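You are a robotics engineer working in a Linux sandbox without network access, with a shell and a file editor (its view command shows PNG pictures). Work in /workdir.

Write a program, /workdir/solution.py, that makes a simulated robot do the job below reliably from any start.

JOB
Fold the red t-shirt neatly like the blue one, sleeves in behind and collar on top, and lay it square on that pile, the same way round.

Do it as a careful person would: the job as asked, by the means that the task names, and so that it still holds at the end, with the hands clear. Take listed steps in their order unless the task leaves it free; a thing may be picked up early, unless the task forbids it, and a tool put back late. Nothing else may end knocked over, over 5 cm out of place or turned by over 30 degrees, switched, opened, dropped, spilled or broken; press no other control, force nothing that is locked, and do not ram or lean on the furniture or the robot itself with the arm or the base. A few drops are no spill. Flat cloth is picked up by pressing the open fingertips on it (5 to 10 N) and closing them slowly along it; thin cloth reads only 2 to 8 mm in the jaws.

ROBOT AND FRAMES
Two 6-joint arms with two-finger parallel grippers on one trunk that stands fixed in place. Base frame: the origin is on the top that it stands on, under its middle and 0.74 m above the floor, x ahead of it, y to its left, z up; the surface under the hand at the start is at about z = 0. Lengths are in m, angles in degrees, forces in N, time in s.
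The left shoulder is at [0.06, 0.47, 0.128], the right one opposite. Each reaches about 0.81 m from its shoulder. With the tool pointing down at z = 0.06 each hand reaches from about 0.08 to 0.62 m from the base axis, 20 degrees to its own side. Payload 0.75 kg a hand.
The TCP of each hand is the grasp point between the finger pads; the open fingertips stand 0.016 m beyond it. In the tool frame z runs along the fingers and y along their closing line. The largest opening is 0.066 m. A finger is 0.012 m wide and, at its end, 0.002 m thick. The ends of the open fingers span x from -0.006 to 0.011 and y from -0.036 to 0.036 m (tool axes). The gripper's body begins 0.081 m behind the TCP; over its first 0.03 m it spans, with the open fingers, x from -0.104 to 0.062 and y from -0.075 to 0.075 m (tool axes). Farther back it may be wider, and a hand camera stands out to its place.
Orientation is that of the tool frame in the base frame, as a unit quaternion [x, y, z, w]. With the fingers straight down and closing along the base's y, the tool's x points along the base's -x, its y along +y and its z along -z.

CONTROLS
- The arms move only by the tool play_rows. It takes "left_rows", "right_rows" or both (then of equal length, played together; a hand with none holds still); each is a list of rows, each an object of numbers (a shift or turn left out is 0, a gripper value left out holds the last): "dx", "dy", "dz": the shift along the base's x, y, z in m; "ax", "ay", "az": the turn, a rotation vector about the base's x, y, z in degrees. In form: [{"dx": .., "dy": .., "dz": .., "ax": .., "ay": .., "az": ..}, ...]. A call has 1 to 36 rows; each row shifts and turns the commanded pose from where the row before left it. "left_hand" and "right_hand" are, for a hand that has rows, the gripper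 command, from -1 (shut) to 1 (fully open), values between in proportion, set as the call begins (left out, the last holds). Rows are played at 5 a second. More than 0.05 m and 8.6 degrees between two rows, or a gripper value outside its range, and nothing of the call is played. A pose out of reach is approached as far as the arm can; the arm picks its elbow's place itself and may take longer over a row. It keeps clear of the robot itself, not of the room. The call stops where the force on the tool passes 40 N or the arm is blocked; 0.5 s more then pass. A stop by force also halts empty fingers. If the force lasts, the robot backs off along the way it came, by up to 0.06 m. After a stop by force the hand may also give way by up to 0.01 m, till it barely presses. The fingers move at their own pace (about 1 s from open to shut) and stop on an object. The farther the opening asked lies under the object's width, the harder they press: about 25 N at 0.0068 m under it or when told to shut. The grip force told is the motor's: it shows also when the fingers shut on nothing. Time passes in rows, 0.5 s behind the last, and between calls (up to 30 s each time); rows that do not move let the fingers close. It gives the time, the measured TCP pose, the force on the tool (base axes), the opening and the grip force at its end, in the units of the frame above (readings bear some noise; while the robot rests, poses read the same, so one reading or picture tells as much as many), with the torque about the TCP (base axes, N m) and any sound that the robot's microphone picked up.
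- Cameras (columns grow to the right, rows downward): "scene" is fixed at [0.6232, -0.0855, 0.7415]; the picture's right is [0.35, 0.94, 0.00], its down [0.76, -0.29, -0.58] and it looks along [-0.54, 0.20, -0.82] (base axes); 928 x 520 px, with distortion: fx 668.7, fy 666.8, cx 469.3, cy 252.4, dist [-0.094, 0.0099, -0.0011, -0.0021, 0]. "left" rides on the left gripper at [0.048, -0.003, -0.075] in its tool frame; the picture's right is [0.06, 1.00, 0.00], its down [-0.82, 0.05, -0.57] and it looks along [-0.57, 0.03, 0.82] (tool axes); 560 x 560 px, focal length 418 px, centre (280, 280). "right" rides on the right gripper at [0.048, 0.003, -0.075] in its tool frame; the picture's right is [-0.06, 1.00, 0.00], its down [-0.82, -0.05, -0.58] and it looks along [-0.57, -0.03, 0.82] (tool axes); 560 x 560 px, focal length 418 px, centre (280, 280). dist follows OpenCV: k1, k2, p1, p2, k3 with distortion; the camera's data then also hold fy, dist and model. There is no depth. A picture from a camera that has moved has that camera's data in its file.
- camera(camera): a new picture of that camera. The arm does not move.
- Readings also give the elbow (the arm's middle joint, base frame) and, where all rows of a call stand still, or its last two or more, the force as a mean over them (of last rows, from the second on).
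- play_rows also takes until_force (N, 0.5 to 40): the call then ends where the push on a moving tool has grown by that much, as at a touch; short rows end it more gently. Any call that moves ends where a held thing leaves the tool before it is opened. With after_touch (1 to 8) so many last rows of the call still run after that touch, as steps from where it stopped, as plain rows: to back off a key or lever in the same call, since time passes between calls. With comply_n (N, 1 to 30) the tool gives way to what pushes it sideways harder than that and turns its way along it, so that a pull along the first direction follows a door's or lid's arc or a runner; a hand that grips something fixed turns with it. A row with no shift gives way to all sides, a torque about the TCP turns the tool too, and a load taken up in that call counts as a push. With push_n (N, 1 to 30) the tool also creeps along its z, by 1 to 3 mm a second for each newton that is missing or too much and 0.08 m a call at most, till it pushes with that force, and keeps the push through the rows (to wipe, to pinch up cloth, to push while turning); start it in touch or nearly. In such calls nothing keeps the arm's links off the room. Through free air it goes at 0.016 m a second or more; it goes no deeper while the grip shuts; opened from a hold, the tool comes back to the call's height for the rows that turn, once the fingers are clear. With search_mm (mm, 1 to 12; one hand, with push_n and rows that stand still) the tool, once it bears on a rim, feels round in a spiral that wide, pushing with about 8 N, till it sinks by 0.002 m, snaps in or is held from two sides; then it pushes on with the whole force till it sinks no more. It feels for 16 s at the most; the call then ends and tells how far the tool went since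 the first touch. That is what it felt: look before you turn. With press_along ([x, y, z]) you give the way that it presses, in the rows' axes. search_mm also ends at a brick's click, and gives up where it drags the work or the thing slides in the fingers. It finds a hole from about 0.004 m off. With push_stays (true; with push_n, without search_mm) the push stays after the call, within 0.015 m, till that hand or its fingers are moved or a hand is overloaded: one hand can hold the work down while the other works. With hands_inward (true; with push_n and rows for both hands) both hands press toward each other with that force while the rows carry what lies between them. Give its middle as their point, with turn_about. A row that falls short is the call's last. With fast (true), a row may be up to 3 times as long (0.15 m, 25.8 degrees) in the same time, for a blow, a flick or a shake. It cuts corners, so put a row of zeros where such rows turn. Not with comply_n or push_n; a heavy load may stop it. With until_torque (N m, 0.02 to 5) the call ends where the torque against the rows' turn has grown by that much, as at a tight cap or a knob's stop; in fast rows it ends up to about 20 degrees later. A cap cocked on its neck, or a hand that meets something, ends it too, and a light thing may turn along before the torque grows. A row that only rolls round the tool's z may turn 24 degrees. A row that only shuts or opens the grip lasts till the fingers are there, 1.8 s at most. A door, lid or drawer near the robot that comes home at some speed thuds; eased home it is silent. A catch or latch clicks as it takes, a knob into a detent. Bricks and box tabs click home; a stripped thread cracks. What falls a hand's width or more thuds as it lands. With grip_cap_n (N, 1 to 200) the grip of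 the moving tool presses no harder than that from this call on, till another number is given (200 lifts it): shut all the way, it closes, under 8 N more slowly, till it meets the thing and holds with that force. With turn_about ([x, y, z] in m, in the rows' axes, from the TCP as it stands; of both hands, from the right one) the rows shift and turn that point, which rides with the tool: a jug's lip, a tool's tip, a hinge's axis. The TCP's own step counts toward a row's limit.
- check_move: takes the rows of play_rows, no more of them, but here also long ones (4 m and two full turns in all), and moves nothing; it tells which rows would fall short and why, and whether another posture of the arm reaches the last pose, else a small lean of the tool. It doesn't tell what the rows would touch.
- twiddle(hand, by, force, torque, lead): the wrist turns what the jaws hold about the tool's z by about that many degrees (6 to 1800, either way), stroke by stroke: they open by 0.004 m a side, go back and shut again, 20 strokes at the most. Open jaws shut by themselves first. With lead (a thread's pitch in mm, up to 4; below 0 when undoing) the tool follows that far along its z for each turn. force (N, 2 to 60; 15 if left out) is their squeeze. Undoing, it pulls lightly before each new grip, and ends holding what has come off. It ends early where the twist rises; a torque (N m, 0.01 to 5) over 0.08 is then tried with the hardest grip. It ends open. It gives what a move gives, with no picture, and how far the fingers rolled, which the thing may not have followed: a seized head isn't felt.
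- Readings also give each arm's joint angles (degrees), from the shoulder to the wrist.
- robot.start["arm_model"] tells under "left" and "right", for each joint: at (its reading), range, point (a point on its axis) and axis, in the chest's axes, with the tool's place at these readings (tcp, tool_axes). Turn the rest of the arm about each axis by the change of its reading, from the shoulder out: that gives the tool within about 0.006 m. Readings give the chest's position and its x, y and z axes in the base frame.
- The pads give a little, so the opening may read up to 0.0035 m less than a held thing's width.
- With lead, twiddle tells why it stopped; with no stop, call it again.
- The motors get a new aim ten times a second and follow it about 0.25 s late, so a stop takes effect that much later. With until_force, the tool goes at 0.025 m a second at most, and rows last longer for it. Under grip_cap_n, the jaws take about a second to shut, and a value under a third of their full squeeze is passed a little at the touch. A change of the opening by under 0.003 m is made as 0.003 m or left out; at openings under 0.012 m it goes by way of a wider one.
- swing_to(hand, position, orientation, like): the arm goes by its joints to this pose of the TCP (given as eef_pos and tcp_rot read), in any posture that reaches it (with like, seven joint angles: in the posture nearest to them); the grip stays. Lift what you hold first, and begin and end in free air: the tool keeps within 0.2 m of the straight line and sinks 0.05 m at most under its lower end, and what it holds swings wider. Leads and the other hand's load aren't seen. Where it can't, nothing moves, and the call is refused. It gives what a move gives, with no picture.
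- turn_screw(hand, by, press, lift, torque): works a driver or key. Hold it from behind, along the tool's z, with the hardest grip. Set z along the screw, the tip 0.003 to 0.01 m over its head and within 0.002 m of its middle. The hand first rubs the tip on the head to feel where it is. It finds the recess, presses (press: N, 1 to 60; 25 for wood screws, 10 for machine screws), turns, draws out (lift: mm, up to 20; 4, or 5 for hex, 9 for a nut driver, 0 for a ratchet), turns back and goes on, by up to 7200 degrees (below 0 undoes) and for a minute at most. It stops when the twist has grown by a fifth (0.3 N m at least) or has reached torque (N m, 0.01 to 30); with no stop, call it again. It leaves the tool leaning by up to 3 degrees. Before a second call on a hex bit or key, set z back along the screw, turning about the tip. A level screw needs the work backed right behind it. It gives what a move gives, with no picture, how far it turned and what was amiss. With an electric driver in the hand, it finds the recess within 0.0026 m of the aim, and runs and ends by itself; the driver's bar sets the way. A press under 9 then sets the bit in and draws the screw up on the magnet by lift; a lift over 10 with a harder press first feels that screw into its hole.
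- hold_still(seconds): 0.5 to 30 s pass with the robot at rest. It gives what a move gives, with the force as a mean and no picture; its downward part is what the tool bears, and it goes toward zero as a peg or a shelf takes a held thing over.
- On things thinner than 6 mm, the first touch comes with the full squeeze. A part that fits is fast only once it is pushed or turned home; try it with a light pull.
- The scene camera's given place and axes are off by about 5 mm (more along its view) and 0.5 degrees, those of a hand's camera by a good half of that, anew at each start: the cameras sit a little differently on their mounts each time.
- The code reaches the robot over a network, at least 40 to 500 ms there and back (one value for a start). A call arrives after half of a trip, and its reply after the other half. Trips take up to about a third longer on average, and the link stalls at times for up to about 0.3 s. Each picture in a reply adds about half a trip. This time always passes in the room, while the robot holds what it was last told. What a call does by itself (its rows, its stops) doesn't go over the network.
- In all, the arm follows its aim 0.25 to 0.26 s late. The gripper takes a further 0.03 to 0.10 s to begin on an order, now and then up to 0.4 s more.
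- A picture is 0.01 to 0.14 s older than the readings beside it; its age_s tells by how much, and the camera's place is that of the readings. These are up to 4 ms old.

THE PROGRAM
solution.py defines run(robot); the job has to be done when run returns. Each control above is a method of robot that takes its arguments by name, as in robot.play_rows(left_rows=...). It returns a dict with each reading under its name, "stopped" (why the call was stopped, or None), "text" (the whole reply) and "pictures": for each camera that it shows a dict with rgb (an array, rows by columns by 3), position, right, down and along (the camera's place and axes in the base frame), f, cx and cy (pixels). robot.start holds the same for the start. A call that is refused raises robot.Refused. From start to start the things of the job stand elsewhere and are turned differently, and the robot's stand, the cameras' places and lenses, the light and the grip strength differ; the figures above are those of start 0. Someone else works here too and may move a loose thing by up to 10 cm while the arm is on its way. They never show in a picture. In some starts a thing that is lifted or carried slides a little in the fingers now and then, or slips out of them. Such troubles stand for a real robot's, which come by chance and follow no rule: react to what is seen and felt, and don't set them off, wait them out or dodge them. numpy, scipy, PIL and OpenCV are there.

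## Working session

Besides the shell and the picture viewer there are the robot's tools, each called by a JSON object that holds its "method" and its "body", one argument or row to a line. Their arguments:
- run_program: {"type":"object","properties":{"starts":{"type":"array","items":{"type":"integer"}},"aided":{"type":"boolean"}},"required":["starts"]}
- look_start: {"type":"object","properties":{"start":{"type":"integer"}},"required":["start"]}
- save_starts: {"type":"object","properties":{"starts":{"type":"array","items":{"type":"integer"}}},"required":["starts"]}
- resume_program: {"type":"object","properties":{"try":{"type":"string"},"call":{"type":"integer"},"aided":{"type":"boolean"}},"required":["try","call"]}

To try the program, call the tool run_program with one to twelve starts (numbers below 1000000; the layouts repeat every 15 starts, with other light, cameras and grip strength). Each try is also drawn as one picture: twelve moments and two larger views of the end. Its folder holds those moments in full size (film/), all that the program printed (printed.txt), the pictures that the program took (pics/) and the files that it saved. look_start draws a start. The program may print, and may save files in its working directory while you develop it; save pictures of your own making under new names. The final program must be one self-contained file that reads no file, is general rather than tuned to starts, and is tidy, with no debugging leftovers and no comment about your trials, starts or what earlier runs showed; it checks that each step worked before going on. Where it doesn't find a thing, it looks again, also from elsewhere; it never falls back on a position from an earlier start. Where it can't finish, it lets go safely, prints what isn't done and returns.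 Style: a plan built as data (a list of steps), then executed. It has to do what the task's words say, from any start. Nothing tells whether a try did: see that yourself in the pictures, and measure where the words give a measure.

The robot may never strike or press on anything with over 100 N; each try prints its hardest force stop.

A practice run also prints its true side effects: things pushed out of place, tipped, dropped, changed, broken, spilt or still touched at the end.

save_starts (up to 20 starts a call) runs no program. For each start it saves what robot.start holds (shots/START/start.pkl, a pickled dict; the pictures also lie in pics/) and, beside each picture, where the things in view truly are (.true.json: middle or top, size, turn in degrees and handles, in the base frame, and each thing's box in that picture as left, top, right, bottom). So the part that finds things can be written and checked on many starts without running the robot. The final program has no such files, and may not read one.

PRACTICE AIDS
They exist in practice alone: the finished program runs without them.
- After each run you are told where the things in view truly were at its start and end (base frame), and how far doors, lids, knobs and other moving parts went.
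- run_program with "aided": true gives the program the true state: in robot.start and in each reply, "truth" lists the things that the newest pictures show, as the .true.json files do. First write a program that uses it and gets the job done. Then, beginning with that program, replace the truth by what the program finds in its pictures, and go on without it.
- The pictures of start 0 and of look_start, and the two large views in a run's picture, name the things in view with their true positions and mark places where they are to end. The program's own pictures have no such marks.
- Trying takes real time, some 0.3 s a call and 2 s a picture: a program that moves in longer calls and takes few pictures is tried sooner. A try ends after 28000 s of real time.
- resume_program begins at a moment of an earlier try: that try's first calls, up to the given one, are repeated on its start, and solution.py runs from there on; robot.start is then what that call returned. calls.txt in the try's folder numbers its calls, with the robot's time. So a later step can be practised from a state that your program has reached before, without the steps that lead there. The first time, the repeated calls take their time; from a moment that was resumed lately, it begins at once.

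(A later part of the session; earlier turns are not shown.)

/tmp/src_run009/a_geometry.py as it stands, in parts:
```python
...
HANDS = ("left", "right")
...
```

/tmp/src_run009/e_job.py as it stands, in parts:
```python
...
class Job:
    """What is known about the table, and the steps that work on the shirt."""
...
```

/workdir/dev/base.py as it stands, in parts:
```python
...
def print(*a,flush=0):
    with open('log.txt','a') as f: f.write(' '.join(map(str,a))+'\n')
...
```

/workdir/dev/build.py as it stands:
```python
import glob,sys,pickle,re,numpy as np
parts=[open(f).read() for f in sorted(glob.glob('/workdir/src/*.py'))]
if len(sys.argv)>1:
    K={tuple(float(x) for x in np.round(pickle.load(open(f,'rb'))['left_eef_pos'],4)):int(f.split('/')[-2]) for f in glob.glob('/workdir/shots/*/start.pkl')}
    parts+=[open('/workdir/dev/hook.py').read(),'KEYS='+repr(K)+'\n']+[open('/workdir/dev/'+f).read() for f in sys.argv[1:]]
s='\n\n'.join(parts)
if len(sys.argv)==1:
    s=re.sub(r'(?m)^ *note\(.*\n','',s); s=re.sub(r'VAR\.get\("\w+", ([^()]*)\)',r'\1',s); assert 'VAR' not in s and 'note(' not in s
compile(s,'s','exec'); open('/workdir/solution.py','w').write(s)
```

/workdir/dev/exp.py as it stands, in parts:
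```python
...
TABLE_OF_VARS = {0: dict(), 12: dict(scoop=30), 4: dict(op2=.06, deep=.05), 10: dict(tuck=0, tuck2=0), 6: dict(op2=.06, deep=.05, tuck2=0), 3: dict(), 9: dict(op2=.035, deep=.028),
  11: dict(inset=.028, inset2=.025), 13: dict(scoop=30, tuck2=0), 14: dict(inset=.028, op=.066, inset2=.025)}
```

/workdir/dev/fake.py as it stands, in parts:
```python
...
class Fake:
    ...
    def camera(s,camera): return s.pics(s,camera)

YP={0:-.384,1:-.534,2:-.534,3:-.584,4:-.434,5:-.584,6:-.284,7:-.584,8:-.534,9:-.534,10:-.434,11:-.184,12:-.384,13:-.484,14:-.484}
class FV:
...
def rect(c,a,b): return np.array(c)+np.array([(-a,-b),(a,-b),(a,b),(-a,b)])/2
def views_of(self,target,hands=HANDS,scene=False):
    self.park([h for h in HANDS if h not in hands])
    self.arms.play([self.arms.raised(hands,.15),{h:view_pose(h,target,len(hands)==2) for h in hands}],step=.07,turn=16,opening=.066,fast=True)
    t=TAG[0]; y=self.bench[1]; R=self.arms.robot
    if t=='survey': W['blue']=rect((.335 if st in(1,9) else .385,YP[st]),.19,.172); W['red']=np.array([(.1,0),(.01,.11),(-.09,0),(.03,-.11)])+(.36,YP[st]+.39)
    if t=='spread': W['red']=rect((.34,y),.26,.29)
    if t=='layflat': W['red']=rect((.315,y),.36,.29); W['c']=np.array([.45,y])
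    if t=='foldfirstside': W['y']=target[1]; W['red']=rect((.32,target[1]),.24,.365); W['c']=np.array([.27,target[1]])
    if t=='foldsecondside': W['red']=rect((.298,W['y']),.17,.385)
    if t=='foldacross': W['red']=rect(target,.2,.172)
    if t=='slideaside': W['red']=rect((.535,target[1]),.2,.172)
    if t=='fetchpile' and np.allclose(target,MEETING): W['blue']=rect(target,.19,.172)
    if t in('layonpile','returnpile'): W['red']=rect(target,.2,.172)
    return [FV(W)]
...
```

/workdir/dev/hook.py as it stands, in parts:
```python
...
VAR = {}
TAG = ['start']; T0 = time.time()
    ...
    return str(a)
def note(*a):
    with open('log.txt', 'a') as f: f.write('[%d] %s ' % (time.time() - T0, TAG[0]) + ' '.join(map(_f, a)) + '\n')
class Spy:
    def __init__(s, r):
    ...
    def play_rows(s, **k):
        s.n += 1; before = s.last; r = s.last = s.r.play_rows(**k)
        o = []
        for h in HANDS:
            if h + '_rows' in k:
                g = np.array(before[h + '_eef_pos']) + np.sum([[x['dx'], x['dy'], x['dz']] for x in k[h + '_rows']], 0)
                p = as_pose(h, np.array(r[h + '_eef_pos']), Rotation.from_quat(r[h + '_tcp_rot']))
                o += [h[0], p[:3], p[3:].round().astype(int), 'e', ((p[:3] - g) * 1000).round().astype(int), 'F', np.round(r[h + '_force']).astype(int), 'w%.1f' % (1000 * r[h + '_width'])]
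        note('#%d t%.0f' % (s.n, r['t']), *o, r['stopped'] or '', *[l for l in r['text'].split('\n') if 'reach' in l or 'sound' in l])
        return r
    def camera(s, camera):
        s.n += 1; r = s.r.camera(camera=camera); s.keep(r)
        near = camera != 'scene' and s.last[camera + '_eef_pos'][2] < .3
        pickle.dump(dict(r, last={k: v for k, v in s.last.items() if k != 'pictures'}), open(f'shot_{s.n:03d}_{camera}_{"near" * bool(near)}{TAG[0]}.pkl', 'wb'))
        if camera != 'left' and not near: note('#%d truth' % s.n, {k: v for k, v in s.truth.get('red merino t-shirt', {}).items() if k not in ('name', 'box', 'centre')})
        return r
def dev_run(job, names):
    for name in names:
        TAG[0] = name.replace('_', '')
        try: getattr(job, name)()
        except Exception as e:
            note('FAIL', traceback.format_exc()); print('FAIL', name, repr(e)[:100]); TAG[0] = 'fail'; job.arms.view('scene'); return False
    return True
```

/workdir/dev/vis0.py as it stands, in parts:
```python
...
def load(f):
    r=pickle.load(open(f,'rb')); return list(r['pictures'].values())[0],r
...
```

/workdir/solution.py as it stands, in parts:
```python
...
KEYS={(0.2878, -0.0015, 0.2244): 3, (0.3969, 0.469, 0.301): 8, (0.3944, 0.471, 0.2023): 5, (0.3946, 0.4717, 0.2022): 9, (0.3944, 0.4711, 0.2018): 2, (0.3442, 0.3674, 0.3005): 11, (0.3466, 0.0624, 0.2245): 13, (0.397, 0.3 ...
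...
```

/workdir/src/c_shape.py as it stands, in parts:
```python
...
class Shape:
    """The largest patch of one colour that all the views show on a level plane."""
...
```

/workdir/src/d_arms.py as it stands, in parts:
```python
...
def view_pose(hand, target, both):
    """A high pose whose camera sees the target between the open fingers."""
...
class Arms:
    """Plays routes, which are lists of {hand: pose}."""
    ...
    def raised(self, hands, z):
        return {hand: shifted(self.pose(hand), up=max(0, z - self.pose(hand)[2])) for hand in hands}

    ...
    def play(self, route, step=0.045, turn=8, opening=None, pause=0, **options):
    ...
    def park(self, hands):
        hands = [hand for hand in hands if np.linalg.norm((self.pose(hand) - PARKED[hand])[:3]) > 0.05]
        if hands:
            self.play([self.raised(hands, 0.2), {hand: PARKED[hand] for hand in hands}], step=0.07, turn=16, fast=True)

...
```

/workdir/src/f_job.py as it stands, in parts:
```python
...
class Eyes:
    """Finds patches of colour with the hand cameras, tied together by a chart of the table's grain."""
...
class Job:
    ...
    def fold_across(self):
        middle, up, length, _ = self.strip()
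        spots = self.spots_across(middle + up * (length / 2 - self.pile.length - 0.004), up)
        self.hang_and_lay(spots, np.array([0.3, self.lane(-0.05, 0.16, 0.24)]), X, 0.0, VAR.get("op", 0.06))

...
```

```bash
cd /workdir; python3 - <<'E'
import pickle,json,numpy as np
for s in range(15):
  o=[]
  for k in (s,s+15):
    S=pickle.load(open(f'shots/{k}/start.pkl','rb')); T={}
    for c in ('scene','left','right'):
        j=json.load(open(f'shots/{k}/pics/000_{c}.true.json'))
        for t in (j if isinstance(j,list) else j.get('things',j.get('truth'))): T[t['name']]=t
    o.append((np.round(S['left_eef_pos'],4).tolist(),T['red merino t-shirt'].get('neck')))
  print(s,o)
E
```

```text
0 [([0.3225, 0.1439, 0.2255], [0.468, -0.05, 0.015]), ([0.3378, 0.1014, 0.2247], [0.468, -0.05, 0.015])]
1 [([0.3961, 0.471, 0.274], [0.466, -0.148, 0.015]), ([0.2872, 0.0084, 0.2235], [0.466, -0.148, 0.015])]
2 [([0.3944, 0.4711, 0.2018], [0.499, -0.187, 0.015]), ([0.3952, 0.4709, 0.2429], [0.499, -0.187, 0.015])]
3 [([0.2878, -0.0015, 0.2244], [0.465, -0.259, 0.015]), ([0.3957, 0.4687, 0.2522], [0.465, -0.259, 0.015])]
4 [([0.3449, 0.0744, 0.224], [0.502, -0.107, 0.015]), ([0.3445, 0.0762, 0.2245], [0.502, -0.107, 0.015])]
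5 [([0.3944, 0.471, 0.2023], [0.45, -0.272, 0.015]), ([0.3945, 0.4712, 0.202], [0.45, -0.272, 0.015])]
6 [([0.397, 0.3631, 0.2792], [0.492, 0.144, 0.015]), ([0.3625, 0.3322, 0.2741], [0.492, 0.144, 0.015])]
7 [([0.3961, 0.4693, 0.2687], [0.486, -0.311, 0.015]), ([0.3944, 0.4693, 0.2022], [0.486, -0.311, 0.015])]
8 [([0.3969, 0.469, 0.301], [0.53, -0.246, 0.015]), ([0.3965, 0.4692, 0.2983], [0.531, -0.245, 0.015])]
9 [([0.3946, 0.4717, 0.2022], [0.45, -0.163, 0.015]), ([0.3956, 0.4715, 0.2568], [0.45, -0.164, 0.015])]
10 [([0.3473, 0.059, 0.2242], [0.512, -0.039, 0.015]), ([0.3454, 0.0696, 0.2243], [0.512, -0.039, 0.015])]
11 [([0.3442, 0.3674, 0.3005], [0.457, 0.171, 0.015]), ([0.3073, 0.3343, 0.2736], [0.457, 0.171, 0.015])]
12 [([0.3325, 0.1173, 0.225], [0.427, -0.006, 0.015]), ([0.33, 0.1252, 0.2254], [0.427, -0.006, 0.015])]
13 [([0.3466, 0.0624, 0.2245], [0.454, -0.222, 0.015]), ([0.2871, 0.018, 0.2244], [0.454, -0.222, 0.015])]
14 [([0.3457, 0.0688, 0.2241], [0.381, -0.153, 0.015]), ([0.287, 0.0173, 0.2238], [0.381, -0.153, 0.015])]
```

```bash
cd /workdir; python3 - <<'E'
p='dev/hook.py'; s=open(p).read()
s=s[:s.index("def dev_run")]+'''_run = run
def run(robot):
    key = tuple(np.round(robot.start['left_eef_pos'], 4)); s = KEYS.get(key)
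    VAR.update(TABLE_OF_VARS.get('all', {})); VAR.update(TABLE_OF_VARS.get(s, {})); note('start', s, VAR)
    spy = Spy(robot)
    try: _run(spy)
    except Enough: print('enough')
    except Exception as e: note('CRASH', traceback.format_exc()); print('CRASH', repr(e)[:100])
    TAG[0] = 'end'; spy.camera('scene')
class Enough(BaseException): pass
'''
s=s.replace('''def note(*a):
''','''def note(*a):
    if a == ('',) * len(a) if all(isinstance(x, str) for x in a) else False: return
''').replace('''        s.n += 1; before''','''        if time.time() - T0 > VAR.get('wall', 1e9): raise Enough
        s.n += 1; before''').replace("g = np.array(before[h + '_eef_pos']) +","g = np.array(before[h + '_eef_pos']) +").replace("((p[:3] - g) * 1000)","((r[h + '_eef_pos'] - g) * 1000)")
s=s.replace("if camera != 'left' and not near: note(","if camera == 'right' and not near and s.truth: note(")
open(p,'w').write(s)
p='dev/fake.py'; s=open(p).read()
s=s[:s.index("def views_of(")]+'''def views_of(self,target,hands):
    A=self.arms; A.park([h for h in HANDS if h not in hands])
    A.play([A.raised(hands,.15),{h:view_pose(h,target,len(hands)==2) for h in hands}],step=.07,turn=16,opening=.066,fast=True)
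    t=TAG[0]; J=JOB[0]; y=J.bench[1]; n=W[t]=W.get(t,0)+1
    if t=='survey': W['blue']=rect((.335 if st%15 in(1,9) else .385,YP[st%15]),.19,.172); W['red']=np.array([(.1,0),(.01,.11),(-.09,0),(.03,-.11)])+(.36,YP[st%15]+.39)
    if t=='spread': W['red']=rect((.34,y),.26,.29) if not(BAD and n<3) else [rect((.4,y),.2,.1),np.array([(.56,y+np.sign(y)*.15),(.4,y-np.sign(y)*.04),(.18,y-np.sign(y)*.15),(.35,y+np.sign(y)*.04)])][n-1]
    if t=='layflat': W['red']=rect((.315 if J.up[0]>0 else .36,y),.38,.29); W['c']=np.array([.45 if J.up[0]>0 else .22,y]); W['cl']=.3 if BAD and n==1 else .8
    if t=='foldfirstside': W['y']=target[1]; a=J.folded_side[0]; W['red']=rect((.33+a*.01,target[1]),.24,.365); W['c']=np.array([.33+a*.062,target[1]])
    if t=='foldsecondside': W['red']=rect((.33+J.folded_side[0]*.04,W['y']),.17,.385); W['c']=W['red'].mean(0)
    if t in('foldacross','slideaside'): W['red']=rect(J.whereabouts,.195,.172)
    if t=='fetchpile' and not np.allclose(target,J.pile.middle): W['blue']=rect(target,.19,.172)
    if t=='layonpile': W['red']=rect(J.whereabouts,.195,.172); W['blue']=rect((0,0),0,0)
    if t=='returnpile': W['red']=rect(target,.2,.172)
    if t in('foldacross','slideaside','layonpile'): W['c']=W['red'].mean(0)
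    return [FV(W)]
JOB=[0]; _i=Job.__init__
def init(s,r): _i(s,r); JOB[0]=s
Job.__init__=init; Eyes.views_of=views_of; Arms.view=lambda s,c,p=None:FV(W); Shape.has_moved=lambda s,v:False
Shape.collar=lambda s,up,spine:(W.get('c'),W.get('cl') if s.colour=='red' else up[0]); Spy.camera=lambda s,c:0
for a in sys.argv[1:]:
    BAD=a[-1]=='b'; st=int(a.rstrip('b')); YP[st]=YP[st%15]
    W=dict(red=rect((.36,YP[st]+.39),.2,.2),blue=rect((0,0),0,0)); print('start',a); run(Fake(st,None))
'''
open(p,'w').write(s)
E
echo "TABLE_OF_VARS = {'all': dict(wall=2700)}" > dev/exp.py; python3 dev/build.py exp.py; time python3 dev/fake.py 0 3 6 11 9 3b 11b 2>&1 | cut -c1-260; grep -A12 CRASH /tmp/fake/log.txt | head -40
```

```text
start 0
  !! foldacross [  0.01    0.586 106.831 133.451] {'left': array([  0.51 ,   0.005,   0.222, -90.   ,  10.431, -40.779]), 'right': array([ 0.51 , -0.105,  0.222, 90.   ,  1.553, 31.26 ])}
  !! layonpile [ 0.012  0.449 48.148 20.223] {'left': array([  0.171,  -0.065,   0.136, -90.   ,  20.   , -36.   ]), 'right': array([ 0.171, -0.175,  0.136, 90.   , 12.49 , 20.787])}
  !! layonpile [  0.012   0.559  89.537 139.18 ] {'left': array([  0.214,   0.085,   0.476,  83.757,   4.264, -68.82 ]), 'right': array([  0.29 ,  -0.129,   0.471, -89.268,   1.149,  50.002])}
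start 3
  !! foldacross [  0.01    0.586 113.65  140.104] {'left': array([   0.51 ,   -0.053,    0.222, -105.   ,    7.516,  -58.138]), 'right': array([ 0.51 , -0.163,  0.222, 90.   ,  1.652, 19.127])}
  !! layonpile [ 0.01   0.449 48.267 20.223] {'left': array([  0.171,  -0.065,   0.136, -90.   ,  20.   , -36.   ]), 'right': array([ 0.171, -0.175,  0.136, 90.   , 13.928, 20.42 ])}
  !! layonpile [  0.01    0.559  89.537 139.18 ] {'left': array([  0.214,   0.085,   0.476,  83.757,   4.264, -68.82 ]), 'right': array([  0.29 ,  -0.129,   0.471, -89.268,   1.149,  50.002])}
start 6
  !! foldacross [  0.01    0.585 106.831 133.451] {'left': array([  0.51 ,   0.017,   0.222, -90.   ,   9.867, -39.932]), 'right': array([ 0.51 , -0.093,  0.222, 90.   ,  2.3  , 31.927])}
fetch_pile the pile is not within reach
  !! layonpile [ 0.012  0.449 48.148 20.223] {'left': array([  0.171,  -0.065,   0.136, -90.   ,  20.   , -36.   ]), 'right': array([ 0.171, -0.175,  0.136, 90.   , 12.49 , 20.787])}
  !! layonpile [  0.012   0.559  89.537 139.18 ] {'left': array([  0.214,   0.085,   0.476,  83.757,   4.264, -68.82 ]), 'right': array([  0.29 ,  -0.129,   0.471, -89.268,   1.149,  50.002])}
return_pile the pile is not in its place
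start 11
fetch_pile the pile is not within reach
  !! layonpile [ 0.012  0.449 48.148 20.223] {'left': array([  0.171,  -0.065,   0.136, -90.   ,  20.   , -36.   ]), 'right': array([ 0.171, -0.175,  0.136, 90.   , 12.49 , 20.787])}
  !! layonpile [  0.012   0.559  89.537 139.18 ] {'left': array([  0.214,   0.085,   0.476,  83.757,   4.264, -68.82 ]), 'right': array([  0.29 ,  -0.129,   0.471, -89.268,   1.149,  50.002])}
return_pile the pile is not in its place
start 9
  !! layonpile [ 0.012  0.449 48.148 20.223] {'left': array([  0.171,  -0.065,   0.136, -90.   ,  20.   , -36.   ]), 'right': array([ 0.171, -0.175,  0.136, 90.   , 12.49 , 20.787])}
  !! layonpile [  0.012   0.559  89.537 139.18 ] {'left': array([  0.214,   0.085,   0.476,  83.757,   4.264, -68.82 ]), 'right': array([  0.29 ,  -0.129,   0.471, -89.268,   1.149,  50.002])}
start 3b
spread the hem does not lie straight
spread the hem does not lie straight
lay_flat the front of the collar does not show
  !! foldacross [  0.01    0.586 107.352 143.384] {'left': array([   0.51 ,   -0.053,    0.222, -110.   ,    4.55 ,  -61.45 ]), 'right': array([ 0.51 , -0.163,  0.222, 90.   ,  3.304, 17.254])}
  !! layonpile [ 0.01   0.449 48.267 20.223] {'left': array([  0.171,  -0.065,   0.136, -90.   ,  20.   , -36.   ]), 'right': array([ 0.171, -0.175,  0.136, 90.   , 13.928, 20.42 ])}
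  !! layonpile [  0.01    0.559  89.537 139.18 ] {'left': array([  0.214,   0.085,   0.476,  83.757,   4.264, -68.82 ]), 'right': array([  0.29 ,  -0.129,   0.471, -89.268,   1.149,  50.002])}
start 11b
spread the hem does not lie straight
spread the hem does not lie straight
lay_flat the front of the collar does not show
  !! foldacross [  0.01    0.585 103.803 141.653] {'left': array([  0.51 ,   0.117,   0.222, -90.   ,   4.721, -24.703]), 'right': array([  0.51 ,   0.007,   0.222, 100.   ,   4.207,  50.046])}
fetch_pile the pile is not within reach
  !! layonpile [ 0.012  0.449 48.148 20.223] {'left': array([  0.171,  -0.065,   0.136, -90.   ,  20.   , -36.   ]), 'right': array([ 0.171, -0.175,  0.136, 90.   , 12.49 , 20.787])}
  !! layonpile [  0.012   0.559  89.537 139.18 ] {'left': array([  0.214,   0.085,   0.476,  83.757,   4.264, -68.82 ]), 'right': array([  0.29 ,  -0.129,   0.471, -89.268,   1.149,  50.002])}
return_pile the pile is not in its place
real	0m13.888s
user	0m13.934s
sys	0m0.102s
```

```bash
cd /workdir; sed -i 's/np.array(\[0.3, self.lane(-0.05, 0.16, 0.24)\]), X, 0.0/np.array([0.26, self.lane(-0.04, 0.16, 0.235)]), X, 0.0/' src/f_job.py
cat > dev/exp.py <<'E'
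TABLE_OF_VARS = {'all': dict(wall=3200), 15: dict(), 16: dict(slack=.012), 17: dict(narrow=.008), 18: dict(), 19: dict(inward=30), 21: dict(), 22: dict(slack=.012, narrow=.008),
  23: dict(inward=30, narrow=.008), 25: dict(slack0=0.0), 26: dict(slack0=0.0), 27: dict(slack=.012, slack0=0.0), 29: dict(inward=30, slack=.012)}
E
python3 dev/build.py exp.py; python3 dev/fake.py 18 | cut -c1-220
```

```text
start 18
  !! foldacross [  0.01    0.585 113.65  140.104] {'left': array([   0.47 ,   -0.048,    0.222, -105.   ,    1.077,  -51.785]), 'right': array([ 0.47 , -0.158,  0.222, 90.   ,  0.   , 18.   ])}
  !! layonpile [ 0.01   0.449 48.267 20.223] {'left': array([  0.171,  -0.065,   0.136, -90.   ,  20.   , -36.   ]), 'right': array([ 0.171, -0.175,  0.136, 90.   , 13.928, 20.42 ])}
  !! layonpile [  0.01    0.559  89.537 139.18 ] {'left': array([  0.214,   0.085,   0.476,  83.757,   4.264, -68.82 ]), 'right': array([  0.29 ,  -0.129,   0.471, -89.268,   1.149,  50.002])}
```

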